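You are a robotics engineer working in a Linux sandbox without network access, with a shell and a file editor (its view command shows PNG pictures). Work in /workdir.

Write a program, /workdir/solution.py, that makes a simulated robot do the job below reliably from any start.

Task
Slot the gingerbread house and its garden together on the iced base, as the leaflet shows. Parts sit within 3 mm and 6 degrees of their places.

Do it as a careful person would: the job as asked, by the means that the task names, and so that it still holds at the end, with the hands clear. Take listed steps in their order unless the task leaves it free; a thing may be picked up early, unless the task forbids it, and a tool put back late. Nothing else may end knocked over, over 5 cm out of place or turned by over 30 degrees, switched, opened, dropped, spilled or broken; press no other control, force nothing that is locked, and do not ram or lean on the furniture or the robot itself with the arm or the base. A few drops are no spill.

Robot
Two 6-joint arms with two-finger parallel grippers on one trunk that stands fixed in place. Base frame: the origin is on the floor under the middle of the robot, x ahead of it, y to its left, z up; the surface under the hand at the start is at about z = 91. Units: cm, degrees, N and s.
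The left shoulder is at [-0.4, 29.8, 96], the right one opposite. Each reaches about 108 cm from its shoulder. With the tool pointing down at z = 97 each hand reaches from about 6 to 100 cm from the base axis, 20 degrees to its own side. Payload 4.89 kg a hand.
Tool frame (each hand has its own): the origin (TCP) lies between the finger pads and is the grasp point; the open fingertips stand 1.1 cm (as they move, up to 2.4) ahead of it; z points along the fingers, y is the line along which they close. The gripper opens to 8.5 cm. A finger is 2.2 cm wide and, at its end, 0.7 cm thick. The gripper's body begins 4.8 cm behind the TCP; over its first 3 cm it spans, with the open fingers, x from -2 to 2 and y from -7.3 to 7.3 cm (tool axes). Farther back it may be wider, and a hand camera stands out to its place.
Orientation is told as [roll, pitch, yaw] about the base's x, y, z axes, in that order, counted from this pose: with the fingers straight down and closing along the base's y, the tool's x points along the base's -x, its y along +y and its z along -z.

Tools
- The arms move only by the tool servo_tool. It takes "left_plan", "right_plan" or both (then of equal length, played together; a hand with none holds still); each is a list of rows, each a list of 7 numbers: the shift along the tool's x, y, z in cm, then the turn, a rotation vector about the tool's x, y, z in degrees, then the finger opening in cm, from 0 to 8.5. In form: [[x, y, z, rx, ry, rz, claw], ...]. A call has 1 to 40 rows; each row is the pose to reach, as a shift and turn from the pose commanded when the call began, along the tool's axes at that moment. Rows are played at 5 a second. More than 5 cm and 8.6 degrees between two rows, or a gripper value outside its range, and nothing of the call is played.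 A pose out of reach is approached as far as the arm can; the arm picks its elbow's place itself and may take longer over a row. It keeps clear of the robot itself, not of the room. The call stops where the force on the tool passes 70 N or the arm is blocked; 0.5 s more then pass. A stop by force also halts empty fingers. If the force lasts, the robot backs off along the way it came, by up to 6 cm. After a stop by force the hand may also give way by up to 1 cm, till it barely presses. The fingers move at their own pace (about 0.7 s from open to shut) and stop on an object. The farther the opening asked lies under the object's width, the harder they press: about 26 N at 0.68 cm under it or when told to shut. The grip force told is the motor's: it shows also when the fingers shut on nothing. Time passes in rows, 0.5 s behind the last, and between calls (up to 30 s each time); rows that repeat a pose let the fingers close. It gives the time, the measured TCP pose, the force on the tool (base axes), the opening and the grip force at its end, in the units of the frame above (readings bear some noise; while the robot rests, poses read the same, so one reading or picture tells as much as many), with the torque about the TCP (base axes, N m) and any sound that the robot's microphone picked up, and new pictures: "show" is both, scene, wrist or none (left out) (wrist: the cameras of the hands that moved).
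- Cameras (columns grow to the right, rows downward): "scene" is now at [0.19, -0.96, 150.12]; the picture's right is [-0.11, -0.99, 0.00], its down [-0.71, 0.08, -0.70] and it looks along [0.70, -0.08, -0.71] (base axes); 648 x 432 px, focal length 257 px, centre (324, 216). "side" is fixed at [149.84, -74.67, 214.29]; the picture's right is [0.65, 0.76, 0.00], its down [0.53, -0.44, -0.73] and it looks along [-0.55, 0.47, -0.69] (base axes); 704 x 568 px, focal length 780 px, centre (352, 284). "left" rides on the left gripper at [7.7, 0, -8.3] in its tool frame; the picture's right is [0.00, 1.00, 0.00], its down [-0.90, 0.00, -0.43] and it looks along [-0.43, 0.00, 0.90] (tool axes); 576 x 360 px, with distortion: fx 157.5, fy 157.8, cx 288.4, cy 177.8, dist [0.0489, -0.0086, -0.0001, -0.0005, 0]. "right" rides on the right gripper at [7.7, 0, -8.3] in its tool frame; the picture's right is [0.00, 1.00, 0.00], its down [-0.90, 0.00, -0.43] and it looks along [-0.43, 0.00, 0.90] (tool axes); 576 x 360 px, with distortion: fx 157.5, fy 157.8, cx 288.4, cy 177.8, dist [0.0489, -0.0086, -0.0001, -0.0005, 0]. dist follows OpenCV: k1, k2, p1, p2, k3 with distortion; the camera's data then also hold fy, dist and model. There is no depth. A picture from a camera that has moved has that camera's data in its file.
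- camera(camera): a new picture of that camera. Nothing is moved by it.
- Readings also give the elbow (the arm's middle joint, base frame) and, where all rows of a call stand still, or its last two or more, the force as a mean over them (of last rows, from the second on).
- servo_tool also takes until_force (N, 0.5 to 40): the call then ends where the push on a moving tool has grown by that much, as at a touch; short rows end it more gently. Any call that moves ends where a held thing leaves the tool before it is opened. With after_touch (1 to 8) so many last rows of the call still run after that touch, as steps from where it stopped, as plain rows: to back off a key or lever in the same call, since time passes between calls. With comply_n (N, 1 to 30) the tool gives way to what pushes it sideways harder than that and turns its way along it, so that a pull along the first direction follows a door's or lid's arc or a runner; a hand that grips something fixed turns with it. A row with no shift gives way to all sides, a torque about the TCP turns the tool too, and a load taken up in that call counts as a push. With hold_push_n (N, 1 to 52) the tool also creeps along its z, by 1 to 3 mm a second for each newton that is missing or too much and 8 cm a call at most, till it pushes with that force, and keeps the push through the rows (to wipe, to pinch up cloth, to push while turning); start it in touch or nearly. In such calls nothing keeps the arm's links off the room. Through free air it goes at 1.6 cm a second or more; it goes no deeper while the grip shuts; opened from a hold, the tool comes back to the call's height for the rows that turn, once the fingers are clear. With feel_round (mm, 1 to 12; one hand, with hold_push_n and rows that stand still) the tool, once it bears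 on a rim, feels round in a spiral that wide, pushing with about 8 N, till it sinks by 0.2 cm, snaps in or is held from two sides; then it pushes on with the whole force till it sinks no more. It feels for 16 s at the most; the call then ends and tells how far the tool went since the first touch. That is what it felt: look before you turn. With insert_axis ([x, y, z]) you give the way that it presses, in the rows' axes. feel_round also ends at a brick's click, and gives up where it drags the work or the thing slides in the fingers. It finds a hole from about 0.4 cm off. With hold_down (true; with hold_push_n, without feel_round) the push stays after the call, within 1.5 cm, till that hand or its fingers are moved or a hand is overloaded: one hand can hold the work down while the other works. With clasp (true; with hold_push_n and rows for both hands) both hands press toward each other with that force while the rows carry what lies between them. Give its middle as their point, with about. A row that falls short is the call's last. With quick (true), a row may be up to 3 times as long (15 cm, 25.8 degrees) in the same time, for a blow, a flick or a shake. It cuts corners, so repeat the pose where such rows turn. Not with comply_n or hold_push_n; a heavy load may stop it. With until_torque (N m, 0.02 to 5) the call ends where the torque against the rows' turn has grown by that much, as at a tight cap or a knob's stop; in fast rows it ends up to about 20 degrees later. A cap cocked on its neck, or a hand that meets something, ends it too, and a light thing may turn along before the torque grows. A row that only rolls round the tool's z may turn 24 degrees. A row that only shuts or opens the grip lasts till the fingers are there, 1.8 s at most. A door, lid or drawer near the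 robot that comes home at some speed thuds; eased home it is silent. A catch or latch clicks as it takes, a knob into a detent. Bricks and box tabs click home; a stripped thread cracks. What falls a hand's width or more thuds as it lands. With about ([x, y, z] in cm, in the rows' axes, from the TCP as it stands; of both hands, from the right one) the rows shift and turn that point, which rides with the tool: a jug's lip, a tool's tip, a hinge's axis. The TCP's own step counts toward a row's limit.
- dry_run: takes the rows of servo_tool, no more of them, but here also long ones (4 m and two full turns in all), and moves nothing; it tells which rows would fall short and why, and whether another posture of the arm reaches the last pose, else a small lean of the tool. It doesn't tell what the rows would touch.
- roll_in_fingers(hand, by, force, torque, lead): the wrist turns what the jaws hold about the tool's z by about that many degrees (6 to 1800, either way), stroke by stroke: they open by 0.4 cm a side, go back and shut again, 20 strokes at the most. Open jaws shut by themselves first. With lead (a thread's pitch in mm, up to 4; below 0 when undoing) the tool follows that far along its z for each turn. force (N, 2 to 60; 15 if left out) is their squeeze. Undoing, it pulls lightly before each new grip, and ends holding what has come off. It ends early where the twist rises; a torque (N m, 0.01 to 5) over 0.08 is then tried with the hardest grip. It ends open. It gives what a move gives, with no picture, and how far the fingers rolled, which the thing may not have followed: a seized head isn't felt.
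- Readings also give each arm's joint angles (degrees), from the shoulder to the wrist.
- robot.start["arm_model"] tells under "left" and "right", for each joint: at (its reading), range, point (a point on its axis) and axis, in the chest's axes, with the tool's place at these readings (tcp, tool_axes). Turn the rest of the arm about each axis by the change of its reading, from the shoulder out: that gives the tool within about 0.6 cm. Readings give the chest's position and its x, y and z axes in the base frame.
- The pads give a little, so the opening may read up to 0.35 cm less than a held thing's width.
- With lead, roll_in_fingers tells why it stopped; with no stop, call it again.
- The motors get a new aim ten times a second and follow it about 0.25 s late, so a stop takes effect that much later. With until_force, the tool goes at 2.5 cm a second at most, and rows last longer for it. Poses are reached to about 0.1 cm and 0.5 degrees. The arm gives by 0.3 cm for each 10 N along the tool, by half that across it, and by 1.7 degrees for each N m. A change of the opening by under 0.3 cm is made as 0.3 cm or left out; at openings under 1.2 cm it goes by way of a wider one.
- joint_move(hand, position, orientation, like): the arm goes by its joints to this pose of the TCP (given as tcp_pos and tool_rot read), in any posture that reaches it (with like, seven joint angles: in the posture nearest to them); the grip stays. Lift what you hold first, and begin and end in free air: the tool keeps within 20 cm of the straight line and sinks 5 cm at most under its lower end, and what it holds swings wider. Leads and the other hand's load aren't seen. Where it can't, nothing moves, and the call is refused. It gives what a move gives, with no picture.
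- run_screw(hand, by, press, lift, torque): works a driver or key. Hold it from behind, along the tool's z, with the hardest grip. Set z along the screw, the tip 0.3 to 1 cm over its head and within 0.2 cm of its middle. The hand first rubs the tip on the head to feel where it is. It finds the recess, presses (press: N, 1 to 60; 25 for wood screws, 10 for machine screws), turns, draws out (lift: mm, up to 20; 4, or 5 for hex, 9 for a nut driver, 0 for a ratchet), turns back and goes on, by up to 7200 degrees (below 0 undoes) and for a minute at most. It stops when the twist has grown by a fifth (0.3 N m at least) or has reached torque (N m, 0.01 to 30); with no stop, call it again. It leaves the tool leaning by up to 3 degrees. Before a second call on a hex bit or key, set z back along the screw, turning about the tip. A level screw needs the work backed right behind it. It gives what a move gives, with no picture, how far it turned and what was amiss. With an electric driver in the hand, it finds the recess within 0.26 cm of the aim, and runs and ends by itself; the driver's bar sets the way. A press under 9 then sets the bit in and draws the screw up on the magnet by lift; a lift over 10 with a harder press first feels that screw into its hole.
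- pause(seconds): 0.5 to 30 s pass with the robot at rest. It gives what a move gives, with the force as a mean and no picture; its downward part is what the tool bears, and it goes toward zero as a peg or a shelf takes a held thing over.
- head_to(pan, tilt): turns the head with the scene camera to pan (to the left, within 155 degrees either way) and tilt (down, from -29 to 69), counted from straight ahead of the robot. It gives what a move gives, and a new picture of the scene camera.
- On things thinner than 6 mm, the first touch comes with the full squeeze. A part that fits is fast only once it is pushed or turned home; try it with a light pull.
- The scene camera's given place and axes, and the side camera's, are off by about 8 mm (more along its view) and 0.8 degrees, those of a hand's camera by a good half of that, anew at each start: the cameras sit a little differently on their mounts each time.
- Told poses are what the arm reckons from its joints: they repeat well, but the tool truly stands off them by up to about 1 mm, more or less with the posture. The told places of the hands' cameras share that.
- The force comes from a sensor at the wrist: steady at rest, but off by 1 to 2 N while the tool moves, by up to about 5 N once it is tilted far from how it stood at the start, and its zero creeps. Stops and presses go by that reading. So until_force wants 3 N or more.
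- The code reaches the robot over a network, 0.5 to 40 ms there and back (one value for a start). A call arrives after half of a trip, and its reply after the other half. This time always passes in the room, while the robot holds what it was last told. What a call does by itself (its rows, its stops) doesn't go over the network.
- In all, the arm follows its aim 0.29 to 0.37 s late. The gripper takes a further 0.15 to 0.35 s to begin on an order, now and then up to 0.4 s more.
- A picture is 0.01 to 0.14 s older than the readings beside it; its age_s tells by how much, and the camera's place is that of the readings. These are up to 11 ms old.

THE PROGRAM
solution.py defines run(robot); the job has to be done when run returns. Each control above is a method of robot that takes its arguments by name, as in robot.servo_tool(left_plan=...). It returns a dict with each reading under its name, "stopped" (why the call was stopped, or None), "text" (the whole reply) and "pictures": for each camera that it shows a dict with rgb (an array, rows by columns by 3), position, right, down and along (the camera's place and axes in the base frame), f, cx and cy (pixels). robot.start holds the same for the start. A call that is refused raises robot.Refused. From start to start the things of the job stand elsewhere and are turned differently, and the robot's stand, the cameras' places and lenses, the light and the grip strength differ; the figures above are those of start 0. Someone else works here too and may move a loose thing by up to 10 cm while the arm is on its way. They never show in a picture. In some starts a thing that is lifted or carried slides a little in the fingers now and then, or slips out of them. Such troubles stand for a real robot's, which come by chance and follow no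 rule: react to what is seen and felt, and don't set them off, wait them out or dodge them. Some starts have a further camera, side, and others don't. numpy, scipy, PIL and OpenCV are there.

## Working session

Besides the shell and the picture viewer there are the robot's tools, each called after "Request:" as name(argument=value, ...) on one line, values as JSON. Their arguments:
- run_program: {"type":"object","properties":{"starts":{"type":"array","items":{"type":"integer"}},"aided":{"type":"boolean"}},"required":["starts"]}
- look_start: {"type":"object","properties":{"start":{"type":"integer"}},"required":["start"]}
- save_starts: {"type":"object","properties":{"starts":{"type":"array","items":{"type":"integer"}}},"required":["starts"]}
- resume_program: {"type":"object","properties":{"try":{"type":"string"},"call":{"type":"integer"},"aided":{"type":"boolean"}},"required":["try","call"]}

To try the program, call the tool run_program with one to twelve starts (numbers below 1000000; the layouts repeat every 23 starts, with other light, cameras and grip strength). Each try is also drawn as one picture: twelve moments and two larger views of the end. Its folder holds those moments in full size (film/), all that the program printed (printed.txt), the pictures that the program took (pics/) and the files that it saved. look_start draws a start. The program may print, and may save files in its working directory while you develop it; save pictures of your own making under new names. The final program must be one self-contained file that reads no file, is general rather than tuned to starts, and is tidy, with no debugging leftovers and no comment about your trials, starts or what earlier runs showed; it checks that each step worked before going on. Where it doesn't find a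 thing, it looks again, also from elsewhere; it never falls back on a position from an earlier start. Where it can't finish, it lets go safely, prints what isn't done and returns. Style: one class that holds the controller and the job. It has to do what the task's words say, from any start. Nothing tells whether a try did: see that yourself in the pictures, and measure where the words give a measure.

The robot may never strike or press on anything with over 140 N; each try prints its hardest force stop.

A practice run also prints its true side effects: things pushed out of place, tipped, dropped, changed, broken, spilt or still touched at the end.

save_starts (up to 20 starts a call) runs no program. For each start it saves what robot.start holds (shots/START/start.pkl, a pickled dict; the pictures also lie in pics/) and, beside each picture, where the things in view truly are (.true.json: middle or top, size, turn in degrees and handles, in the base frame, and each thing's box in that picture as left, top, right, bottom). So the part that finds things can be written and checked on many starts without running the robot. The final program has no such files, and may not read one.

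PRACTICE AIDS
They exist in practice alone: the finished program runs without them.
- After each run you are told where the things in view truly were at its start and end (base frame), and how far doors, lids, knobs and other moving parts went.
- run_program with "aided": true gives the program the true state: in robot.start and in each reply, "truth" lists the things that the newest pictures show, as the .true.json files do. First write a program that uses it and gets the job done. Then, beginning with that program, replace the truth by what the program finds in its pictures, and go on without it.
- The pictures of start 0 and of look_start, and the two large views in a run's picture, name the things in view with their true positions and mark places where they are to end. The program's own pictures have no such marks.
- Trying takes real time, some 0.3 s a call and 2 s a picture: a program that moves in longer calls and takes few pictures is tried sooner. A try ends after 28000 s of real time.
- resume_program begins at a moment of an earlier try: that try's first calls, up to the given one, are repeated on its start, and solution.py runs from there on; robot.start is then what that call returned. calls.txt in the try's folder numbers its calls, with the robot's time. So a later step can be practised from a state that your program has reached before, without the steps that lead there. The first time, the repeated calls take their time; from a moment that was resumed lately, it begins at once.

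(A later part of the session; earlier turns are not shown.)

```bash
cd /workdir && sed -n 340,670p src/b_job.py
```

```text
            if norm(self.tools[hand][:3, 3] - rest[:3, 3]) > 1:
                self.travel(hand, rest)

    def make_way_for(self, hand):
        self.park(other(hand))
        if norm(self.joints[other(hand)] - AT_REST) > 5:
            self.park()

    # ------------------------------------------------------------ taking pictures

    @staticmethod
    def told_pose(picture):
        return from_axes(picture["position"], picture["along"], picture["down"])

    def view_from(self, camera, picture):
        image = picture["rgb"].astype(np.float32)
        return SimpleNamespace(camera=camera + " camera", lens=picture, image=image,
                               tools=dict(self.tools), gaps=dict(self.gaps))

    def snap(self, hand):
        reply = self.play(hand, np.zeros((2, 6)), show="wrist")
        return self.view_from(hand, reply["pictures"][hand])

    def overview(self, pan=0, tilt=42):
        self.park()
        reply = self.robot.head_to(pan=pan, tilt=tilt)
        self.read(reply)
        self.put("scene camera", self.told_pose(reply["pictures"]["scene"]))
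        return self.view_from("scene", reply["pictures"]["scene"])

    def viewpoints(self, hand, point, offsets, roll=None, clear_to=4, postures=()):
        """Tool poses from which the hand sees the point from about one of the offsets, the best first.

        The line of sight has to be free up to `clear_to` from the point. The hand also keeps
        clear of the postures that the other arm is going to take.
        """
        wish = np.r_[self.joints[hand][:5], self.joints[hand][5] if roll is None else roll]
        mount = pose(-self.local[hand + " camera"][:3, 3])
        choices = []
        for offset in np.array(offsets, float):
            ways = np.array([unit(offset), *[way for way in SKY if angle(way, offset) < 55]])
            free = self.cast(point + norm(offset) * ways, -ways, without=hand)[0] > norm(offset) - clear_to
            for way, farther, turn in product(ways[free], (1, 1.3, 1.7), range(0, 360, 45)):
                tool = (from_axes(point + way * norm(offset) * farther, -way, (0.1, 1, 0))
                        @ pose(turn=(0, 0, turn)) @ mount)
                joints = joints_for(hand, tool)
                if joints is not None:
                    choices.append((angle(way, offset) / 14 + 5 * farther + strain(joints) / 2
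                                    + norm(joints - wish) / 90, joints, tool))
        for _, joints, tool in cheapest_first(choices)[:300]:
            if all(self.clearance(hand, joints, self.openings[hand], 3, other_joints=at) >= 3
                   for at in (None, *postures)):
                yield tool

    def look(self, hand, *sight, **options):
        """A list of one view from one of the viewpoints; empty if there is no way to any."""
        tools = islice(self.viewpoints(hand, *sight, **options), 8)
        return [self.snap(hand)] if any(self.travel(hand, tool) for tool in tools) else []

    def look_round(self, point, azimuths, distance=20, elevation=50):
        """Views of the point from several sides, taken by the nearer hand."""
        hand = "left" if point[1] > 0 else "right"
        self.make_way_for(hand)
        return [view for azimuth in azimuths for view in
                self.look(hand, point, [slanted(azimuth, elevation, distance)], clear_to=7)]

    # ------------------------------------------------------------ measuring by edges

    def cast(self, origins, rays, view=None, without=None):
        """How far rays run in the model, without one thing, and the colours that they meet."""
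        runs, colours = np.full(len(rays), np.inf), np.full(len(rays), COLOUR_NUMBER["room"])
        for name in (name for name in [*self.local, *SIDES] if name != without):
            into = inv(self.pose_of(name, view))
            starts, turned = np.broadcast_to(carry(into, origins), rays.shape), rays @ into[:3, :3].T
            for p in self.pieces_of(name, view):
                which, run = hits(p, starts, turned)
                nearer = run < runs[which]
                runs[which[nearer]], colours[which[nearer]] = run[nearer], p.colour
        return runs, colours

    def edges(self, name, view, reach):
        """Pairs the thing's edges, where the model says that they show, with the picture's."""
        reach = max(reach, 4) if "lollipop" in name else reach  # a glossy ball's rim is blurred
        pieces = [p for p in self.pieces_of(name, view) if p.colour not in UNMEASURED]
        points = np.vstack([p.points for p in pieces])
        camera = self.pose_of(view.camera, view)
        to_camera = inv(camera) @ self.pose_of(name, view)
        seen = carry(to_camera, points)
        rays = unit(seen)
        across = unit(np.cross(rays, np.vstack([p.directions for p in pieces]) @ to_camera[:3, :3].T))
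        pixels = project(view.lens, seen)
        keep = np.flatnonzero((rays[:, 2] > 0.42) & np.all(pixels > reach + 3, axis=1)
                              & np.all(pixels < np.array(view.image.shape[1::-1]) - reach - 4, axis=1))

        def either_side(width):
            turned = np.vstack([unit(rays[keep] + sign * width * across[keep]) for sign in (-1, 1)])
            runs, colours = self.cast(camera[:3, 3], turned @ camera[:3, :3].T, view)
            return runs.reshape(2, -1).min(0), colours.reshape(2, -1).T

        runs, colours = either_side(1e-4)
        shows = ((np.abs(runs - norm(seen[keep], axis=1)) < 0.15) & (colours[:, 0] != colours[:, 1])
                 & np.all(colours != COLOUR_NUMBER["unknown"], axis=1))
        keep, colours = keep[shows], colours[shows]
        single = np.unique((pixels[keep] / 1.5).round(), axis=0, return_index=True)[1]
        keep, colours = keep[single], colours[single]
        lone = np.all(either_side(1.6 / view.lens["f"])[1] == colours, axis=1)
        keep, colours = keep[lone], colours[lone]
        if not len(keep):
            return None
        along = project(view.lens, seen[keep] + 0.01 * np.cross(across[keep], rays[keep])) - pixels[keep]
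        normals = unit(along[:, ::-1] * (1, -1))
        aside = project(view.lens, seen[keep] + 0.01 * across[keep]) - pixels[keep]
        normals *= np.sign((normals * aside).sum(1))[:, None]
        offsets, found = find_edges(view.image, pixels[keep], normals, colours, reach)
        outward = np.where(colours[:, 0] == pieces[0].colour, 1, -1) * ("lollipop" in name)
        return SimpleNamespace(name=name, view=view, points=points[keep][found], count=len(keep),
                               normals=normals[found], outward=outward[found],
                               pixels=(pixels[keep] + offsets[:, None] * normals)[found])

    def edge_errors(self, edges):
        """How far the edges lie off, in pixels. A ball may look a little larger or smaller."""
        view = edges.view
        to_camera = inv(self.pose_of(view.camera, view)) @ self.pose_of(edges.name, view)
        errors = ((project(view.lens, carry(to_camera, edges.points)) - edges.pixels)
                  * edges.normals).sum(1)
        swelling = np.clip(errors, -1.5, 1.5) @ edges.outward / (len(errors) + 4)
        return errors - swelling * edges.outward

    def pair_edges(self, names, views, reach):
        return [edges for name in names for view in views if (edges := self.edges(name, view, reach))]

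    def match(self, names, views):
        """The share of the things' edges that show where the model has them."""
        pairs = self.pair_edges(names, views, 2)
        return (sum((np.abs(self.edge_errors(edges)) < 0.8).sum() for edges in pairs)
                / max(sum(edges.count for edges in pairs), 15))

    def choose_pose(self, name, choices, views):
        """Gives a thing that one of some poses (on its parent) that matches best; tells how well."""
        shares = []
        for self.local[name] in choices:
            shares.append(self.match([name], views))
        self.local[name] = choices[np.argmax(shares)]
        return max(shares)

    def fit(self, spreads, views, reach=4, seen=None):
        """Adjusts the poses of things, each by about its spread, till their edges match the views.

        What rides with a hand is adjusted along the tool's axes, all else along its own.
        """
        before = {name: self.local[name] for name in spreads}
        numbers = np.zeros(6 * len(spreads))

        def errors(trial):
            for name, six in zip(spreads, trial.reshape(-1, 6)):
                in_hand = self.parent[name] in SIDES
                self.local[name] = step(six) @ before[name] if in_hand else before[name] @ step(six)
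            return np.concatenate([self.edge_errors(edges) for edges in pairs])

        for width in [r for r in (12, 7, 4) if r <= reach] + [2.5, 2]:
            pairs = self.pair_edges(seen or spreads, views, width)
            if pairs:
                numbers = solve(errors, np.concatenate(list(spreads.values())), numbers)
                errors(numbers)

    # ------------------------------------------------------------ finding by colours

    def note_tint(self, view):
        """Takes a camera's colour cast from the base, which is white."""
        to_camera = inv(self.pose_of(view.camera, view)) @ self.pose_of("base")
        points = np.array(list(product(range(-12, 13, 2), range(-8, 9, 2), [0])))
        white = np.median(sample(view.image, project(view.lens, carry(to_camera, points))[None])[0], axis=0)
        self.tints[view.camera] = (white + 1) / (white.mean() + 1)

    def probes(self, name, members):
        """Points in and round a thing (its own frame) that should show a colour, or should not."""
        inside, outside = {}, {}
        flat = Y if name in PLACES and is_plate(name) else UP
        for member in members:
            at = inv(self.pose_of(name)) @ self.pose_of(member)
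            for p in self.pieces_of(member):
                colour, spokes = list(COLOURS)[p.colour], p.points - p.centre
                if colour not in ("wood", "shade", "stick", "paper", "unknown"):
                    inside.setdefault(colour, []).append(carry(at, p.centre + 0.7 * spokes))
                    if member == name and colour != "white" and name != "leaflet":
                        around = p.points + 0.8 * unit(spokes * (1 - flat))
                        outside.setdefault(colour, []).extend(
                            point for point in around[:, None]
                            if len(self.pieces_of(name)) < 3
                            or distance_to(self.pieces_of(name), point, np.zeros(1), 1) > 0.3)
        probes = []
        for groups, weight in ((inside, 1), (outside, -0.7)):
            for colour, points in groups.items():
                points = np.vstack(points)
                points = points[np.random.default_rng(0).permutation(len(points))[:60]]
                probes.append((colour, points, weight / len(points) / len(inside)))
        return probes

    def unexplained(self, view, members):
        """A mask of the pixels that show neither a hand nor a part other than these."""
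        mask = np.ones(view.image.shape[:2], np.float32)
        for name in [*SIDES, *{*PLACES, "leaflet"}.intersection(self.local).difference(members)]:
            to_camera = inv(self.pose_of(view.camera, view)) @ self.pose_of(name, view)
            for p in self.pieces_of(name, view):
                seen = carry(to_camera, np.vstack([p.corners, p.points]))
                seen = seen[unit(seen)[:, 2] > 0.3]
                if len(seen) and norm(carry(to_camera, p.centre)) > 3:
                    outline = cv2.convexHull(project(view.lens, seen).round().astype(np.int32))
                    cv2.fillConvexPoly(mask, outline, 0)
        return cv2.erode(mask, np.ones((3, 3)))

    def sights(self, views, members):
        return [(view, colour_maps(view.image / self.tints.get(view.camera, 1)),
                 self.unexplained(view, members)) for view in views]

    def scan(self, name, views, around, extent, heights, yaws, attitude=SAME):
        """Tries a thing all over an area and leaves it where its colours fit best; gives that fit."""
        cell = 0.4
        self.put(name, SAME)
        members = self.riders(name) + ([] if name == "board" else [name])
        probes = [(colour, carry(attitude, points), weight)
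                  for colour, points, weight in self.probes(name, members)]
        border = int(max(norm(points[:, :2], axis=1).max() for _, points, _ in probes) / cell) + 2
        counts = (np.broadcast_to(extent, 2) / cell).astype(int)
        grid = np.stack(np.meshgrid(*[centre + cell * np.arange(-n - border, n + border + 1)
                                      for centre, n in zip(around[:2], counts)], indexing="ij"), -1)
        rows, columns = 2 * counts + 1
        places = grid[border:-border, border:-border].reshape(-1, 2)
        sights = self.sights(views, members)

        @lru_cache(maxsize=None)
        def layer(colour, z):
            total, weight = np.zeros(grid.shape[:2], np.float32), 0.15 * np.sqrt(len(views))
            for view, maps, mask in sights:
                seen = carry(inv(self.pose_of(view.camera, view)),
                             np.dstack([grid, np.full(grid.shape[:2], z)]))
                pixels = project(view.lens, seen)
                shows = (unit(seen)[..., 2] > 0.42) * sample(mask, pixels)
                total, weight = total + shows * sample(maps[colour], pixels), weight + shows
            return total / (weight + 1e-6)

        best = (-np.inf,)
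        for height, yaw in product(heights, yaws):
            score = np.zeros((rows, columns), np.float32)
            for colour, points, weight in probes:
                for x, y, z in carry(pose((0, 0, height), (0, 0, yaw)), points):
                    i, j = border + round(x / cell), border + round(y / cell)
                    score += weight * layer(colour, round(z * 2) / 2)[i:i + rows, j:j + columns]
            if score.max() > best[0]:
                best = score.max(), pose((*places[score.argmax()], height), (0, 0, yaw))
        self.put(name, best[1] @ attitude)
        return best[0]

    def tumble(self, name, views, doubt):
        """Tries a part in many poses about the one it has, and leaves it in the one that fits best.

        The doubt tells how far it may be off, along its parent's axes and about them. Gives how well
        the part's colour fits there.
        """
        chance, centre = np.random.default_rng(0), np.mean(bounds_of(self.pieces_of(name)), axis=0)
        probes, sights = self.probes(name, [name]), self.sights(views, [name])
        parent = self.pose_of(self.parent[name])

        def scores(turns, middles):
            total = np.zeros(len(turns))
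            for colour, points, weight in probes:
                points = middles[:, None] + (points - centre) @ turns.transpose(0, 2, 1)
                total -= (weight > 0) * ramp((points @ parent[2, :3]).min(1) + parent[2, 3], TABLE_TOP, 0) * 20
                for view, maps, mask in sights:
                    to_camera = inv(self.pose_of(view.camera, view)) @ self.pose_of(self.parent[name], view)
                    pixels = project(view.lens, carry(to_camera, points))
                    shown = np.where(mask > 0, maps[colour], 0.3).astype(np.float32)
                    total += weight * sample(shown, pixels).sum(1) / len(views)
            return total

        def varied(turns, middles, count, size):
            moves = chance.normal(size=(len(turns), count, 6)) * size * (np.arange(count) > 0)[:, None]
            turning = Rotation.from_rotvec(moves[..., 3:].reshape(-1, 3), degrees=True).as_matrix()
            return turning @ np.repeat(turns, count, 0), (middles[:, None] + moves[..., :3]).reshape(-1, 3)

        turns, middles = self.local[name][None, :3, :3], carry(self.local[name], [centre])
        starts, (turns, middles) = [self.local[name]], varied(turns, middles, 12000, doubt)
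        for round_, scale in enumerate(np.geomspace(2, 0.1, 24)):
            keep = np.argsort(-scores(turns, middles))[:max(int(600 * 0.8 ** round_), 40)]
            count = 2400 // len(keep)
            turns, middles = varied(turns[keep], middles[keep], count, scale * np.minimum(doubt, spread(1, 12)))
            best = scores(turns, middles).reshape(-1, count).argmax(1) + count * np.arange(len(keep))
            turns, middles = turns[best], middles[best]
        for k in np.argsort(-scores(turns, middles)):
            start = from_axes(middles[k], turns[k][:, 2], turns[k][:, 1]) @ pose(-centre)
            if all(norm((start - earlier) * (4, 4, 4, 1)) > 0.8 for earlier in starts):
                starts.append(start)
        found = []
        for self.local[name] in starts[:8]:
            self.fit({name: np.minimum(doubt, spread(0.5, 5))}, views, 7)
            score = scores(self.local[name][None, :3, :3], carry(self.local[name], [centre]))[0]
            found.append((-score - self.match([name], views), score, self.local[name]))
        _, score, self.local[name] = cheapest_first(found)[0]
        return score

    def stick_scores(self, name, view, ways):
        """How well the view shows a lollipop's stick, were it to point along each of the ways."""
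        camera = self.pose_of(view.camera, view)
        to_camera = inv(camera) @ self.pose_of(name, view)
        seen = carry(to_camera, -ways[:, None] * np.linspace(1.5, STICK - 0.2, 15)[:, None])
        aside = unit(np.cross(seen, to_camera[:3, 3]))
        pixels = project(view.lens, seen[..., None, :] + ACROSS_STICK[:, None] * aside[..., None, :])
        profiles = np.log(sample(view.image, pixels.reshape(len(ways), -1, 2)) / self.tints[view.camera] + 6)
        likeness = stick_likeness(profiles.reshape(len(ways), 5, 3, -1, 3).mean(2))
        middles = seen[:, 1::3].reshape(-1, 3)
        runs, colours = self.cast(camera[:3, 3], unit(middles) @ camera[:3, :3].T, view, name)
        shows = ((runs > norm(middles, axis=1) - 0.2) & (colours != COLOUR_NUMBER["hole"])
                 & (norm(np.cross(unit(middles), to_camera[:3, 3]), axis=1) > 1.4))
        return (likeness * shows.reshape(-1, 5)).mean(1)

    def find_stick(self, name, views, doubt):
        """Turns a lollipop about its ball, by about so much, to where the views show its stick.

        Gives how well they show it: 1 for each view that shows all of it plainly.
        """
        ways = np.vstack([UP, directions_all_round(5000)])
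        ways = ways[ways[:, 2] >= np.cos(np.radians(min(4 * doubt, 180)))]
        nudges = np.array(list(product(range(-5, 6), range(-5, 6), [0])))
        for spacing in (0.012, 0.003, 0):
            scores = sum(self.stick_scores(name, view, ways) for view in views)
            best = np.argmax(scores - 0.1 * np.log1p((np.degrees(np.arccos(ways[:, 2])) / doubt) ** 2))
            turn = turn_onto(UP, ways[best])
            ways = unit(carry(turn, UP + spacing * nudges))
        self.local[name] = self.local[name] @ turn
        return scores[best]
```

```bash
cd /workdir && cat src/a_model.py src/c_run.py src/z_debug.py src/z_drop.py; cat mk mkr lg lgs
```

```text
"""Slots the gingerbread house and its garden together on the iced base.

Every thing is modelled as a set of convex pieces. The same models serve to find the things in
the pictures, to measure their poses by their edges, and to keep the hands clear of them.
Lengths are in cm, angles in degrees, forces in N. A pose is a 4 x 4 matrix.
"""
from collections import namedtuple
from functools import lru_cache
from itertools import chain, islice, product
from types import SimpleNamespace

import cv2
import numpy as np
from numpy.linalg import inv, norm
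from scipy.sparse.csgraph import dijkstra
from scipy.spatial import ConvexHull
from scipy.spatial.distance import cdist
from scipy.spatial.transform import Rotation

# ---------------------------------------------------------------- poses

X, Y, UP = np.eye(3)


def pose(shift=(0, 0, 0), turn=(0, 0, 0)):
    """The pose with this shift and this rotation vector."""
    matrix = np.eye(4)
    matrix[:3, :3] = cv2.Rodrigues(np.radians(np.array(turn, float)))[0]
    matrix[:3, 3] = shift
    return matrix


def step(numbers):
    return pose(numbers[:3], numbers[3:6])


def numbers_of(matrix):
    """The shift and the rotation vector of a pose, as six numbers."""
    return np.r_[matrix[:3, 3], Rotation.from_matrix(matrix[:3, :3]).as_rotvec(degrees=True)]


def carry(matrix, points):
    return np.asarray(points) @ matrix[:3, :3].T + matrix[:3, 3]


def unit(vectors):
    return vectors / (norm(vectors, axis=-1, keepdims=True) + 1e-12)


def from_axes(origin, z_axis, y_hint):
    """The pose with this z axis whose y axis is nearest to the hint."""
    z = unit(np.array(z_axis, float))
    x = unit(np.cross(y_hint, z))
    return np.vstack([np.c_[x, np.cross(z, x), z, origin], [0, 0, 0, 1]])


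def angle(a, b):
    return np.degrees(np.arccos(np.clip(unit(a) @ unit(b), -1, 1)))


def turn_onto(a, b):
    """The least turn that takes one direction onto another."""
    return pose(turn=unit(np.cross(a, b)) * angle(a, b))


def ramp(value, zero_at, one_at):
    return np.clip((value - zero_at) / (one_at - zero_at), 0, 1)


SAME = pose()
HALF_TURN = pose(turn=(0, 0, 180))
FINGERS_DOWN = pose(turn=(0, 180, 0))

# ---------------------------------------------------------------- shapes

COLOURS = {
    "table": (130, 124, 112), "wood": (112, 92, 66), "white": (135, 133, 130),
    "hole": (42, 34, 26), "ginger": (96, 55, 28), "green": (30, 68, 38), "pink": (135, 95, 104),
    "red": (112, 32, 31), "yellow": (128, 100, 23), "stick": (148, 146, 143),
    "black": (30, 29, 28), "paper": (135, 133, 130), "shade": (95, 92, 88), "room": (90, 90, 90), "unknown": (0, 0, 0)}
COLOUR_NUMBER = {name: number for number, name in enumerate(COLOURS)}
UNMEASURED = [COLOUR_NUMBER[name] for name in ("paper", "shade", "wood", "unknown")]
ANY_BRIGHTNESS = [COLOUR_NUMBER[name] for name in ("room", "yellow")]
LOG_COLOUR = np.log(np.array(list(COLOURS.values())) + 6.0)


def piece(colour, corners, spacing=0.35):
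    """A convex piece: its planes, and points along its edges with their directions."""
    corners = np.unique(np.round(corners, 5), axis=0)
    planes = np.unique(ConvexHull(corners).equations.round(4) + 0.0, axis=0)
    lies_on = (np.abs(corners @ planes[:, :3].T + planes[:, 3]) < 3e-3).astype(int)
    points, directions = [], []
    for i, j in np.argwhere(np.triu(lies_on @ lies_on.T >= 2, 1)):
        edge = corners[j] - corners[i]
        if norm(edge) > 0.05:
            count = int(np.ceil(norm(edge) / spacing))
            points += [corners[i] + edge * (k + 0.5) / count for k in range(count)]
            directions += [unit(edge)] * count
    low, high = corners.min(0), corners.max(0)
    bounds = np.r_[np.c_[np.eye(3), -high], np.c_[-np.eye(3), low]]
    return SimpleNamespace(
        colour=COLOUR_NUMBER[colour], corners=corners, planes=np.r_[planes, bounds],
        low=low, high=high, centre=(low + high) / 2, radius=norm(high - low) / 2,
        points=np.array(points), directions=np.array(directions))


def box(colour, x, y, z, spacing=0.35):
    return piece(colour, list(product(x, y, z)), spacing)


def plate(colour, middle, *sides):
    """A plate 0.8 thick from convex outlines (x, z): one across its middle, the others mirrored."""
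    outlines = [middle + [(-x, z) for x, z in middle]]
    outlines += [[(sign * x, z) for x, z in side] for side in sides for sign in (1, -1)]
    return [piece(colour, [(x, y, z) for x, z in outline for y in (-0.4, 0.4)])
            for outline in outlines]


def rod(colour, radius, span, at=SAME, spacing=0.35):
    """A round rod along z."""
    turns = np.arange(16) * np.pi / 8
    ring = 1.013 * radius * np.c_[np.cos(turns), np.sin(turns)]
    return piece(colour, carry(at, [(x, y, z) for x, y in ring for z in span]), spacing)


def directions_all_round(count):
    z = np.linspace(-1, 1, 2 * count + 1)[1::2]
    turns = np.arange(count) * np.pi * (3 - np.sqrt(5))
    return np.c_[np.sqrt(1 - z * z) * np.cos(turns), np.sqrt(1 - z * z) * np.sin(turns), z]


def marking(x, y, length, width=0.9, z=0):
    """The mouth of a slot."""
    return box("hole", (x - length / 2, x + length / 2), (y - width / 2, y + width / 2),
               (z - 0.01, z + 0.01), max(0.25, length / 20))


def leaning(colour, across, heights):
    """A patch of the leaflet, which leans back."""
    return piece(colour, [(x, 0.47 * z + y, z) for x, y, z in product(across, (0, 0.5), heights)], 2)


def lollipop(colour):
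    """Its origin is the middle of the ball; the stick points along -z."""
    return [piece(colour, 1.215 * directions_all_round(110)), rod("paper", 0.27, (-STICK, -1.1), spacing=0.2)]


TABLE_TOP = 91.0
BOARD_TOP = 92.2
BASE_TOP = 94.6
STICK = 5.2
ALONG_X = pose(turn=(0, 90, 0))
GABLE_SIDES = ([(4.55, 0), (5.45, 0), (5.45, 3), (4.55, 3)],
               [(5.45, 0), (6.9, 0), (6.9, 5), (5.45, 6.45)],
               [(6.9, 0), (8, 0), (8, 5.05), (7.47, 5.57), (6.9, 5)])
TREE_TIERS = ([(0.45, 0.8), (3.2, 0.8), (2.05, 3.4), (0.45, 3.4)],
              [(0.45, 3.4), (2.6, 3.4), (1.35, 5.8), (0.45, 5.8)])

# A plate's origin is where its middle meets the top of the base; the base's is on its top.
SHAPES = {
    "table": [box("table", (19, 125), (-75, 95), (-4, 0), 50)],
    "mast": [box("unknown", (-9, 3), (-4, 4), (80, 140), 50),
             box("unknown", (-12, 7), (-10, 10), (140, 165), 50)],
    "board": [box("wood", (-12.5, 67.3), (-25.65, 7.65), (-1.2, 0), 1.5),
              box("wood", (-9.5, 9.5), (-10.8, 6.3), (0, 2.2), 1),
              box("wood", (45.5, 64.5), (-9.05, 6.75), (0, 2.2), 1),
              *[box("wood", (x - 0.5, x + 0.5), (-13.4, -11.4), (0, 1), 1) for x in (51, 59)],
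              *[marking(0, y, 16.3 if y >= 0 else 13.1, z=2.2) for y in (-9, -4.5, 0, 4.5)],
              *[marking(x, y, 6.8, z=2.2) for x, y in product((50, 60), (-3.2, 1, 5.2))],
              *[marking(x, -7.6, 0.66, 0.66, 2.2) for x in (51.5, 58.5)]],
    "leaflet": [leaning("white", (-21, 21), (0, 26.7)), leaning("hole", (-19.7, 10.6), (24.5, 26.1)),
                *[leaning("ginger", (x - 1.6, x + 1.6), (z - 1.2, z + 1.2))
                  for x, z in ((-5.2, 20.8), (5.2, 20.8), (15.4, 20.8), (-2.4, 5.6), (11.2, 5.6))]],
    "base": [box("white", (-14, 14), (-11, 11), (-0.02, 0), 1.2),
             box("shade", (-14, 14), (-11, 11), (-2.1, -0.02), 1.5),
             box("unknown", (-14.5, 14.5), (-11.5, 11.5), (-2.4, -2.1), 1.5),
             marking(-4.5, 8.5, 5.1), marking(-7.5, -0.5, 2.5), marking(-1.5, -0.5, 2.5),
             marking(9.5, 5.5, 2.5), marking(9.5, -4.5, 2.5),
             marking(-10.1, -9.2, 3.7), marking(1.1, -9.2, 3.7),
             marking(-8.5, -5.5, 0.66, 0.66), marking(-0.5, -5.5, 0.66, 0.66),
             *[rod("hole", 0.68, (-0.01, 0.03), pose((-4.5, -2.2 - 1.95 * k, 0)))
               for k in range(5)]],
    "door gable": plate("ginger", [(1.5, 5.1), (1.5, 10.4), (0, 11.9)],
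                        [(1.5, 0), (4.55, 0), (4.55, 7.35), (1.5, 10.4)],
                        [(0, 5.1), (1.5, 4.3), (1.5, 5.1)],
                        [(1.8, 0), (1.8, -1.2), (4.2, -1.2), (4.2, 0)], *GABLE_SIDES),
    "window gable": plate("ginger", [(4.55, 0), (4.55, 7.35), (0, 11.9)],
                          [(0, 0), (0, -1.2), (2.5, -1.2), (2.5, 0)], *GABLE_SIDES),
    "wall": plate("ginger", [(6.4, 3), (6.4, 6)], [(0, 0), (4.05, 0), (4.05, 3), (0, 3)],
                  [(4.95, 0), (6.4, 0), (6.4, 3), (4.95, 3)]),
    "lower tree half": plate("green", [(0.45, -1.2), (0.45, 3.8)], *TREE_TIERS,
                             [(0.45, -1.2), (1.2, -1.2), (1.2, 0.8), (0.45, 0.8)],
                             [(0.45, 5.8), (1.85, 5.8), (1.06, 7.5), (0.45, 7.5)]),
    "pointed tree half": plate("green", [(1.85, 5.8), (0, 9.8)], *TREE_TIERS,
                               [(0.45, 0), (1.2, 0), (1.2, 0.8), (0.45, 0.8)],
                               [(0, 3.8), (0.45, 3.8), (0.45, 5.8), (0, 5.8)]),
    "fence": plate("ginger", [(0.6, 0), (0.6, 2.7), (0, 3.3)],
                   [(0, 0), (0, -1.2), (1.8, -1.2), (1.8, 0)],
                   *[[(x - 0.6, 0), (x + 0.6, 0), (x + 0.6, 2.7), (x, 3.3), (x - 0.6, 2.7)]
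                     for x in (1.2, 2.4)]),
    "roof": [box("ginger", (-4.9, 4.9), (-6.5, 6.5), (-0.4, 0.4), 0.5), rod("pink", 1, (0.4, 2.2))],
    "candy stick": [rod("red" if k % 2 else "stick", 0.6,
                        (11 * k / 15 - 5.5, 11 * (k + 1) / 15 - 5.5), ALONG_X) for k in range(15)],
    "red lollipop": lollipop("red"),
    "yellow lollipop": lollipop("yellow"),
}


@lru_cache(maxsize=None)
def gripped_roof(yaw, force):
    """A roof gives a little between pads that close square to this direction."""
    turn = pose(turn=(0, 0, yaw))
    squash = turn @ np.diag([1, 0.985 - 0.004 * force, 1, 1]) @ inv(turn)
    return [piece(list(COLOURS)[p.colour], carry(squash, p.corners)) for p in SHAPES["roof"]]


# ---------------------------------------------------------------- the robot

SIDES = {"left": 1, "right": -1}
UPPER_ARM, FOREARM, SIDE_STEP, WRIST_STEP, HAND_LENGTH = 42.5, 39.2, 13.4, 10.0, 24.21
SHOULDER, ARM_RADIUS = np.array([6.0, -42.0, 96.0]), 6.0
JOINT_RANGE = np.array([(-24.5, 110), (-60, 100), (16, 150), (-55, 260), (22, 158), (-168, 168)])
STEPS = np.array([0.1, 0.1, 0.1, 0.5, 0.5, 0.5])  # the arm moves by whole steps of this size


def other(hand):
    return "left" if hand == "right" else "right"


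def finger_tip(gap):
    """How far the finger tips stand ahead of the TCP."""
    return np.sqrt(5.7 ** 2 - (gap / 2 - 0.6) ** 2) - 3.3


@lru_cache(maxsize=None)
def gripper(gap):
    """The pieces of a hand and its camera at this opening, in its tool frame."""
    g, tip = gap / 2, finger_tip(gap)
    links = [("black", 1.1, [(g, tip), (g + 0.72, tip), (g + 0.72, tip - 3.8), (g, tip - 3.8)]),
             ("unknown", 1.1, [(g + 0.7, tip - 0.65), (g + 1.45, tip - 0.9),
                               (g + 1.45, tip - 4), (g + 0.7, tip - 4)]),
             ("unknown", 1.4, [(g, tip - 3.8), (g + 1.45, tip - 3.9), (g + 3.1, tip - 4.6),
                               (g + 3.1, tip - 6), (g, tip - 6.3)]),
             ("unknown", 1.4, [(g + 3.1, tip - 4.6), (6.4 + 0.2 * g, -6.6 - 0.5 * g),
                               (6.4 + 0.2 * g, -8.5 - 0.4 * g), (3, -10), (g + 1.5, tip - 6)]),
             ("unknown", 2.0, [(g, tip - 4.9), (g + 1.4, tip - 4.9), (2, -10), (0.6, -10)])]
    pieces = [piece(colour, [(x, sign * y, z) for y, z in outline for x in (-half, half)], 0.5)
              for colour, half, outline in links for sign in (1, -1)]
    palm = [(x, sign * y, z) for half, y, z in ((1.9, 2.8, -4.8), (3.2, 4, -7), (3.8, 4, -9.3))
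            for x in (-half, half) for sign in (1, -1)]
    return pieces + [piece("unknown", palm, 0.7), rod("unknown", 4, (-19, -9.3), spacing=2),
                     box("unknown", (-6.2, -3.5), (-2, 2), (-12.5, -8), 0.7),
                     box("unknown", (4, 9.7), (-2.4, 2.4), (-12, -7.8), 0.7)]


@lru_cache(maxsize=None)
def gripper_points(gap):
    """Points all over a hand, each with the room that it is to keep."""
    points = np.vstack([array for p in gripper(gap) for array in (p.points, p.corners)])
    return np.c_[points, np.clip(0.08 * (finger_tip(gap) - 2 - points[:, 2]), 0, 1)]


def mirrored(matrix, hand):
    """The left arm is the mirror image of the right one."""
    mirror = np.diag([1.0, -SIDES[hand], 1, 1])
    return mirror @ matrix @ mirror


def shoulder_of(hand):
    return SHOULDER * (1, -SIDES[hand], 1)


def joints_for(hand, tool):
    """The six joint angles for a tool pose, or None where they are out of the working range."""
    x, _, z, tcp = mirrored(tool, hand)[:3].T
    wrist = tcp - HAND_LENGTH * z - SHOULDER
    if norm(wrist[:2]) < 1.5 * SIDE_STEP:
        return None
    swing = np.arctan2(wrist[1], wrist[0]) - np.arcsin(SIDE_STEP / norm(wrist[:2]))
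    ahead = np.array([np.cos(swing), np.sin(swing), 0])
    aside = np.array([-ahead[1], ahead[0], 0])
    link = unit(np.cross(z, aside))
    end = wrist - WRIST_STEP * link
    out, up = end @ ahead, end[2]
    cosine = (out ** 2 + up ** 2 - UPPER_ARM ** 2 - FOREARM ** 2) / (2 * UPPER_ARM * FOREARM)
    elbow = np.arccos(np.clip(cosine, -1, 1))
    lift = np.arctan2(out, up) - np.arctan2(FOREARM * np.sin(elbow), UPPER_ARM + FOREARM * cosine)
    pitch = lift + elbow + np.arctan2(link[2], link @ ahead)
    roll = np.arctan2(np.cross(-link, x) @ z, -link @ x)
    joints = np.degrees([swing, lift, elbow, pitch, np.arccos(z @ aside), roll])
    return joints if np.all((joints > JOINT_RANGE[:, 0]) & (joints < JOINT_RANGE[:, 1])) else None


def arm_at(hand, joints):
    """The tool pose at these joint angles, and balls (x, y, z, radius) that enclose the arm."""
    swing, lift, elbow, pitch, tilt, roll = np.radians(joints)
    ahead = np.array([np.cos(swing), np.sin(swing), 0])
    aside = np.array([-ahead[1], ahead[0], 0])
    upper, fore, link = (np.sin(a) * ahead + np.cos(a) * UP
                         for a in (lift, lift + elbow, lift + elbow - pitch + np.pi / 2))
    bend = SHOULDER + UPPER_ARM * upper
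    end = bend + FOREARM * fore
    corner = end + SIDE_STEP * aside
    wrist = corner + WRIST_STEP * link
    z = np.cos(tilt) * aside + np.sin(tilt) * np.cross(aside, link)
    x = -np.cos(roll) * link - np.sin(roll) * np.cross(z, link)
    tool = np.vstack([np.c_[x, np.cross(z, x), z, wrist + HAND_LENGTH * z], [0, 0, 0, 1]])
    spine = [SHOULDER + SIDE_STEP * aside + 10 * upper, bend + SIDE_STEP * aside,
             bend, end, corner, wrist, wrist + 5 * z]
    centres = np.vstack([np.linspace(a, b, int(norm(b - a) / 4) + 2)
                         for a, b in zip(spine, spine[1:])])
    return mirrored(tool, hand), np.c_[centres * (1, -SIDES[hand], 1), np.full(len(centres), ARM_RADIUS)]


# ---------------------------------------------------------------- rays and distances

def bounds_of(pieces):
    return np.min([p.low for p in pieces], axis=0), np.max([p.high for p in pieces], axis=0)


def distance_to(pieces, points, radii, limit):
< truncated lines 322-332 >
... hit a piece, and how far they run."""
    to_centre = p.centre - origins
    along = np.maximum(np.einsum("ij,ij->i", rays, to_centre), 0)
    near = np.flatnonzero(np.einsum("ij,ij->i", to_centre, to_centre) - along ** 2 < p.radius ** 2)
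    if not len(near):
        return near, np.zeros(0)
    slopes = rays[near] @ p.planes[:, :3].T + 1e-12
    runs = -(origins[near] @ p.planes[:, :3].T + p.planes[:, 3]) / slopes
    enter = np.where(slopes < 0, runs, -np.inf).max(1)
    leave = np.where(slopes > 0, runs, np.inf).min(1)
    hit = (enter < leave) & (enter > 0)
    return near[hit], enter[hit]


# ---------------------------------------------------------------- pictures

GAMMA = 2.2
ACROSS_STICK = np.linspace(-0.7, 0.7, 15)


def project(lens, points):
    """Array coordinates (column, row) of points that are given in the camera's frame."""
    depth = np.maximum(points[..., 2], 1e-3)
    x, y = points[..., 0] / depth, points[..., 1] / depth
    k1, k2, p1, p2, _ = lens.get("dist", np.zeros(5))
    square = np.minimum(x * x + y * y, 5)
    scale = 1 + square * (k1 + k2 * square)
    column = x * scale + 2 * p1 * x * y + p2 * (square + 2 * x * x)
    row = y * scale + p1 * (square + 2 * y * y) + 2 * p2 * x * y
    return np.stack([lens["cx"] + lens["f"] * column,
                     lens["cy"] + lens.get("fy", lens["f"]) * row], -1) - 0.5


def sample(image, pixels):
    """The image's values at a two-dimensional array of pixels; 0 outside it."""
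    pixels = np.clip(pixels, -9, 9999).astype(np.float32)
    return cv2.remap(image, pixels[..., 0], pixels[..., 1], cv2.INTER_LINEAR)


def colour_maps(image):
    """For each telling colour, how much each pixel looks like it (0 to 1)."""
    logs = np.log(cv2.GaussianBlur(image, (0, 0), 0.7) + 4)
    warm, sunny = logs[..., 0] - logs[..., 1], logs[..., 1] - logs[..., 2]
    light = logs[..., 1] - np.percentile(logs[..., 1], 90)
    around = cv2.morphologyEx(logs, cv2.MORPH_CLOSE, np.ones((13, 13)))
    white = ramp(around[..., 0] - around[..., 2], 0.3, 0.15) * ramp(
        around[..., 1] - np.percentile(logs[..., 1], 90), -0.7, -0.4)

    def without_icing(share):
        return cv2.morphologyEx(share, cv2.MORPH_CLOSE, np.ones((7, 7)))

    return {
        "ginger": without_icing(ramp(warm, 0.28, 0.42) * ramp(sunny - 0.35 * warm, 0, 0.15)
                                * ramp(sunny - warm, 0.75, 0.5)),
        "green": without_icing(ramp(warm, -0.15, -0.4) * ramp(sunny, 0.2, 0.4)),
        "pink": ramp(warm, 0.1, 0.2) * ramp(warm, 0.7, 0.5) * ramp(sunny, 0.08, -0.02)
        * ramp(light, -1.3, -0.9),
        "red": ramp(warm, 0.4, 0.7) * ramp(sunny - 0.35 * warm, 0.1, -0.05),
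        "yellow": ramp(sunny - warm, 0.4, 0.7) * ramp(warm, -0.05, 0.08) * ramp(light, -1.4, -1),
        "hole": ramp(around[..., 1] - logs[..., 1], 0.12, 0.6) * white,
        "white": white * ramp(around[..., 1] - logs[..., 1], 0.3, 0.1)}


def find_edges(image, pixels, normals, colours, reach):
    """Looks along each normal for the step from the first of its two colours to the second.

    Gives how far from the pixel the step lies, and whether there is one.
    """
    half = int(np.clip(reach, 3, 7))
    places = np.arange(-2 * reach - 7, 2 * reach + 8) / 2
    profiles = sample(image, pixels[:, None] + places[:, None] * normals[:, None])
    soften = np.eye(3) - 0.22
    expected = (LOG_COLOUR[colours[:, 1]] - LOG_COLOUR[colours[:, 0]]) @ soften
    expected -= np.isin(colours, ANY_BRIGHTNESS).any(1, keepdims=True) * expected.mean(1, keepdims=True)
    size = norm(expected, axis=1, keepdims=True) + 1e-6
    sums = np.cumsum(np.log(profiles + 6) @ soften, axis=1)
    sums = np.concatenate([np.zeros_like(sums[:, :1]), sums], axis=1)
    at = np.arange(7, len(places) - 7)
    steps = (sums[:, at + half + 1] - sums[:, at + 1] - sums[:, at] + sums[:, at - half]) / half
    strength = np.where(size > 0.15, np.einsum("nmc,nc->nm", steps, expected) / size ** 2,
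                        norm(steps, axis=2) / 0.12)
    peaks = np.zeros(strength.shape, bool)
    peaks[:, 1:-1] = (strength[:, 1:-1] >= strength[:, :-2]) & (strength[:, 1:-1] > strength[:, 2:])
    merit = peaks * np.minimum(strength, 0.8 + 0.1 * strength) * (1 - 0.4 * (places[at] / reach) ** 2)
    best = merit.argmax(1)
    rows = np.arange(len(best))
    window = profiles[rows[:, None], at[best][:, None] + np.arange(-5, 6)] ** GAMMA
    rises = np.maximum(np.einsum("nmc,nc->nm", np.diff(window, axis=1),
                                 window[:, -1] - window[:, 0]), 1e-6) ** 2
    offsets = places[at[best]] + rises @ np.linspace(-2.25, 2.25, 10) / rises.sum(1)
    return offsets, peaks[rows, best] & (strength[rows, best] > 0.25)


def stick_patterns():
    """Orthogonal profiles across a stick: two for what lies behind it, two for its shading."""
    fine = np.linspace(-0.27, 0.27, 28)
    blur = np.exp(-0.5 * ((ACROSS_STICK[:, None] - fine) / 0.11) ** 2)
    return np.linalg.qr(np.c_[ACROSS_STICK ** 0, ACROSS_STICK, blur.sum(1), blur @ fine], "complete")[0]


def stick_likeness(profiles):
    """How much colour profiles look like that of a white stick, be it lit or in shade (0 to 1)."""
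    power = ((np.swapaxes(profiles, -1, -2) @ stick_patterns()) ** 2).sum(-2)
    stick = power[..., 2:4].sum(-1)
    colourless = ramp(np.ptp(profiles[..., len(ACROSS_STICK) // 2, :], axis=-1), 0.45, 0.28)
    return colourless * stick / (stick + 0.5 * power[..., 1] + 4 * power[..., 4:].sum(-1) + 0.02)


def solve(errors, spread, start):
    """The numbers that make the pixel errors small, robustly, and lie about `spread` from 0."""
    numbers = np.array(start, float)
    for width in (3, 1.5, 0.8, 0.5, 0.5):
        now = errors(numbers)
        slopes = np.stack([errors(numbers + 1e-3 * e) - now for e in np.eye(len(numbers))], 1) * 1e3
        weighted = slopes.T * (1.5 / (1 + (now / width) ** 2))
        numbers -= np.linalg.solve(weighted @ slopes + np.diag(spread ** -2.0),
                                   weighted @ now + numbers / spread ** 2)
    return numbers


def run(robot):
    GingerbreadBuilder(robot).build()


import pickle, time, traceback, copy
np.set_printoptions(suppress=True, precision=2, linewidth=170)
LOG = open('log.txt', 'w'); SNAPS = []; STATE = dict(calls=0, t=0, truth={}, depth=0)
def log(*a): print('%3d %6.1f' % (STATE['calls'], STATE['t']), ' ' * STATE['depth'], *a, file=LOG, flush=True)
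class Spy:
    def __init__(self, robot): self.robot = robot; self.start = robot.start; self.Refused = robot.Refused
    def __getattr__(self, k):
        def call(**kw):
            try: r = getattr(self.robot, k)(**kw)
            except self.Refused as e: log('REFUSED', e); raise
            STATE['calls'] += 1; STATE['t'] = r['t']
            for p in (r.get('pictures') or {}).values(): p['call'] = STATE['calls']
            if 'out of reach' in r['text']: log('SHORT', r['text'].split('out of reach')[1][:130].replace('\n', ' '))
            for h in SIDES:
                if norm(r[h + '_contact_force']) > 7.5: log('FORCE', h, r[h + '_contact_force'])
            if r.get('truth'): STATE['truth'] = r['truth']
            if r['stopped']: log('STOP', r['stopped'].replace('the force on the tool changed by as much as was asked','touch')[:150])
            return r
        return call
def traced(name, show):
    inner = getattr(GingerbreadBuilder, name)
    def outer(self, *a, **k):
        before = (dict(self.local), dict(self.parent)); t = time.process_time(); STATE['depth'] += 1
        r = inner(self, *a, **k); STATE['depth'] -= 1
        text = show(self, r, *a, **k)
        if text is not None:
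            views = [x for x in a if isinstance(x, list) and x and isinstance(x[0], SimpleNamespace)]
            tag = ''
            if views and name in ('recognise', 'measure_held', 'recognise_base', 'scan', 'find_stick'):
                light = [SimpleNamespace(**dict(vars(v), image=None)) for v in views[0]]
                SNAPS.append(dict(what=name, args=[x for x in a if isinstance(x, str)], views=light, before=before, after=(dict(self.local), dict(self.parent)), tints=dict(self.tints), grips=dict(self.grips), truth=STATE['truth']))
                tag = '#%d' % (len(SNAPS) - 1)
            log(name + tag, *[x for x in a if isinstance(x, str)], text, '(%.0fs)' % (time.process_time() - t) if time.process_time() - t > 4 else '')
        return r
    setattr(GingerbreadBuilder, name, outer)
def where(s, n):
    if n not in s.local: return 'unknown'
    p = s.parent[n]
    if p == 'base': return 'off place %s' % min((numbers_of(inv(PLACES[n]) @ s.local[n] @ inv(t)) for _, t in s.seats(n)), key=lambda x: norm(x[3:]))
    if p == 'board': return 'off rack %s' % numbers_of(inv(pose(RACKED[n])) @ s.local[n])
    T = s.pose_of(n); return 'mid %s yaw %.1f tilt %.1f' % (s.middle_of(n), yaw_of(T), angle(T[:3, 2], UP))
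def shares(s, names, views): return [round(float(s.match(names, [v])), 2) for v in views]
traced('scan', lambda s, r, n, *a: '%.2f %s' % (r, where(s, n)))
traced('find_stick', lambda s, r, n, v, d: '%.2f %s %s' % (r, np.array([s.stick_scores(n, x, UP[None])[0] for x in v]), numbers_of(s.local[n] @ HOLD[n]) if s.parent[n] in SIDES else where(s, n)))
traced('measure_stick', lambda s, r, g, n: '%s at %s way %s' % (r, s.tools[g.hand][:3, 3], -s.local[n][:3, 2]))
traced('calibrate', lambda s, r, h: '%s %s' % (r, where(s, 'base')))
traced('locate_board', lambda s, r: '%s %s' % (r, numbers_of(s.pose_of('board'))))
traced('recognise_base', lambda s, r, v: '%s %s %s' % (r, where(s, 'base'), shares(s, ['base'], v)))
traced('recognise', lambda s, r, n, v: '%s %s %s' % (r, where(s, n), shares(s, [n], v)))
HOLD = {}
def picked(s, r, g, n):
    h = g.hand; HOLD[n] = g.hold; return h + ' MAKESHIFT' * g.makeshift + ' %s gap %.2f grip %.1f lean %.0f joints %s F %s' % (r, s.gaps[h], s.grips[h], angle(s.tools[h][:3, 2], -UP), s.joints[h].round(), s.forces[h])
traced('take', picked)
traced('hand_over', lambda s, r, g, n: '%s -> %s' % (g.hand, r.hand))
traced('slide_home', lambda s, r, g, n: where(s, n))
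traced('tumble', lambda s, r, n, v, d: '%.2f %.2f %s' % (r, s.match([n], v), where(s, n)))
traced('reach_for', lambda s, r, n, g: None if r else 'NO GRASP')
traced('measure_held', lambda s, r, g, n, v, reach: '%s slip %s %s' % (r, numbers_of(s.local[n] @ HOLD[n]), shares(s, [n], v)))
traced('align', lambda s, r, h, n, w: 'foot %s turn %s F %s' % (carry(inv(w) @ s.pose_of(n), (0, 0, HANDLING[kind_of(n)].foot)) - (0, 0, HANDLING[kind_of(n)].foot), numbers_of(inv(w) @ s.pose_of(n))[3:], s.forces[h]))
traced('lower', lambda s, r, g, n, *a: 'height %.2f F %s grip %.1f' % (r, s.forces[g.hand], s.grips[g.hand]))
traced('set_fingers', lambda s, r, h, o: 'ask %.2f gap %.2f grip %.1f' % (o, s.gaps[h], s.grips[h]) if o not in (2, 1.8, 2.4, 3.6, 2.8, 6.4, 7, 7.6) else None)
traced('let_go', lambda s, r, h, n, *a: where(s, n))
traced('travel', lambda s, r, h, g: None if r else 'FAILED to %s' % g[:3, 3])
traced('look', lambda s, r, h, p, *a, **k: None if r else 'NONE at %s' % np.array(p))
traced('place', lambda s, r, g, n: '%s lean %.0f joints %s' % (s.parent[n] == 'base', angle(s.tools[g.hand][:3, 2], -UP), s.joints[g.hand].round()))
traced('set_down', lambda s, r, h, n, o: where(s, n))
traced('way_in', lambda s, r, n, seat, aside: '%d stages aside %s %s' % (len(r), aside, [where(s, x) for x in SUPPORTS[n]]) if n in SUPPORTS else None)
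traced('assemble', lambda s, r, n: '==== %s' % r)
traced('inspect', lambda s, r: '%s' % r)
STATES = {}; RESUME = None
_assemble = GingerbreadBuilder.assemble
def assemble(self, name):
    STATES.setdefault(name, (STATE['calls'], dict(self.local), dict(self.parent), dict(self.tints), dict(self.openings)))
    pickle.dump(STATES, open('states.pkl', 'wb'))
    return _assemble(self, name)
GingerbreadBuilder.assemble = assemble
def resumed(robot):
    name, (calls, local, parent, tints, openings) = pickle.loads(RESUME)
    r = robot.servo_tool(left_plan=[[0] * 6 + [openings['left']]], right_plan=[[0] * 6 + [openings['right']]], show='wrist')
    spy = Spy(robot); spy.start = r; STATE['calls'] = calls + 1
    b = GingerbreadBuilder(spy); b.local, b.parent, b.tints, b.openings = local, parent, tints, openings
    b.survey = lambda: True; todo = list(PLACES)[list(PLACES).index(name):]; inner = b.assemble
    b.assemble = lambda n: inner(n) if n in todo or len(STATES) >= len(todo) else True
    return b
def run(robot):
    b = resumed(robot) if RESUME else GingerbreadBuilder(Spy(robot))
    try: b.build()
    except Exception: log(traceback.format_exc()); print(traceback.format_exc()[-600:])
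    pickle.dump(dict(snaps=SNAPS, start=b.robot.start), open('snaps.pkl', 'wb'))
    print('cpu %.0f' % time.process_time())
DROPPED = set(); RNG = np.random.default_rng(int(time.time()))
_play = GingerbreadBuilder.play
def play(self, hand, rows, **o):
    held = self.riders(hand)
    if held and held[0] in DROP and held[0] not in DROPPED and len(rows) > 12 and not o and norm(np.array(rows[-1][:3])) > 8:
        DROPPED.add(held[0]); k = int(RNG.integers(5, min(len(rows), 30))); op = self.openings[hand]
        _play(self, hand, rows[:k]); self.set_fingers(hand, op + 1.2); self.set_fingers(hand, op)
        log('DROP', held[0], self.middle_of(held[0]))
        return {'stopped': 'dropped'}
    return _play(self, hand, rows, **o)
GingerbreadBuilder.play = play
_asm = GingerbreadBuilder.assemble; FAILED = []
def one(s, n):
    if n not in ONLY or any(x in FAILED for x in SUPPORTS.get(n, ())) or kind_of(n) in ON_RIDGE and any('wall' in x or 'gable' in x or 'roof' in x for x in FAILED): return True
    if not _asm(s, n): FAILED.append(n); print('failed', n)
    if n not in s.local: ONLY.clear()
    return True
GingerbreadBuilder.assemble = one
GingerbreadBuilder.inspect = lambda s: s.overview() and FAILED
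ATTEMPTS = 4
DROP = ONLY = [n for n in PLACES if is_plate(n)]
#!/bin/bash
cd /workdir
if [ "$1" = final ]; then cat src/a_model.py src/b_job.py src/b2_job.py src/c_run.py > solution.py
else cat src/a_model.py src/b_job.py src/b2_job.py src/c_run.py src/${1:-z_debug}.py > solution.py; fi
python3 -c "import solution"
#!/usr/bin/env python3
# mkr RUN "part name": build solution.py that resumes at that part; prints the call number
import sys,pickle,os,glob
os.system('/workdir/mk')
S=pickle.load(open(glob.glob(f'/workdir/runs/{sys.argv[1]}')[0]+'/states.pkl','rb'))[sys.argv[2]]
open('/workdir/solution.py','a').write('RESUME = %r\n'%pickle.dumps((sys.argv[2],S))); print('call',S[0])
#!/bin/bash
# lg RUN from to
awk -v a=${2:-0} -v b=${3:-99999} '$1>=a && $1<=b' runs/$1/log.txt | grep -v "recognise_base.* True\|STOP.*touch\|  scan#" | sed 's/  */ /g; s/\[ /[/g; s/^ *\([0-9]*\) [0-9.]*/\1/' | cut -c1-150
#!/bin/bash
./lg "$@" | grep -v "align\|set_fingers\|travel.*FAILED\|measure_held.*True\|way_in\| tumble\|find_stick" | sed 's/lower tree half/LT/; s/pointed tree half/PT/; s/recognise/rec/; s/ joints \[[^]]*\]//' | cut -c1-110
```

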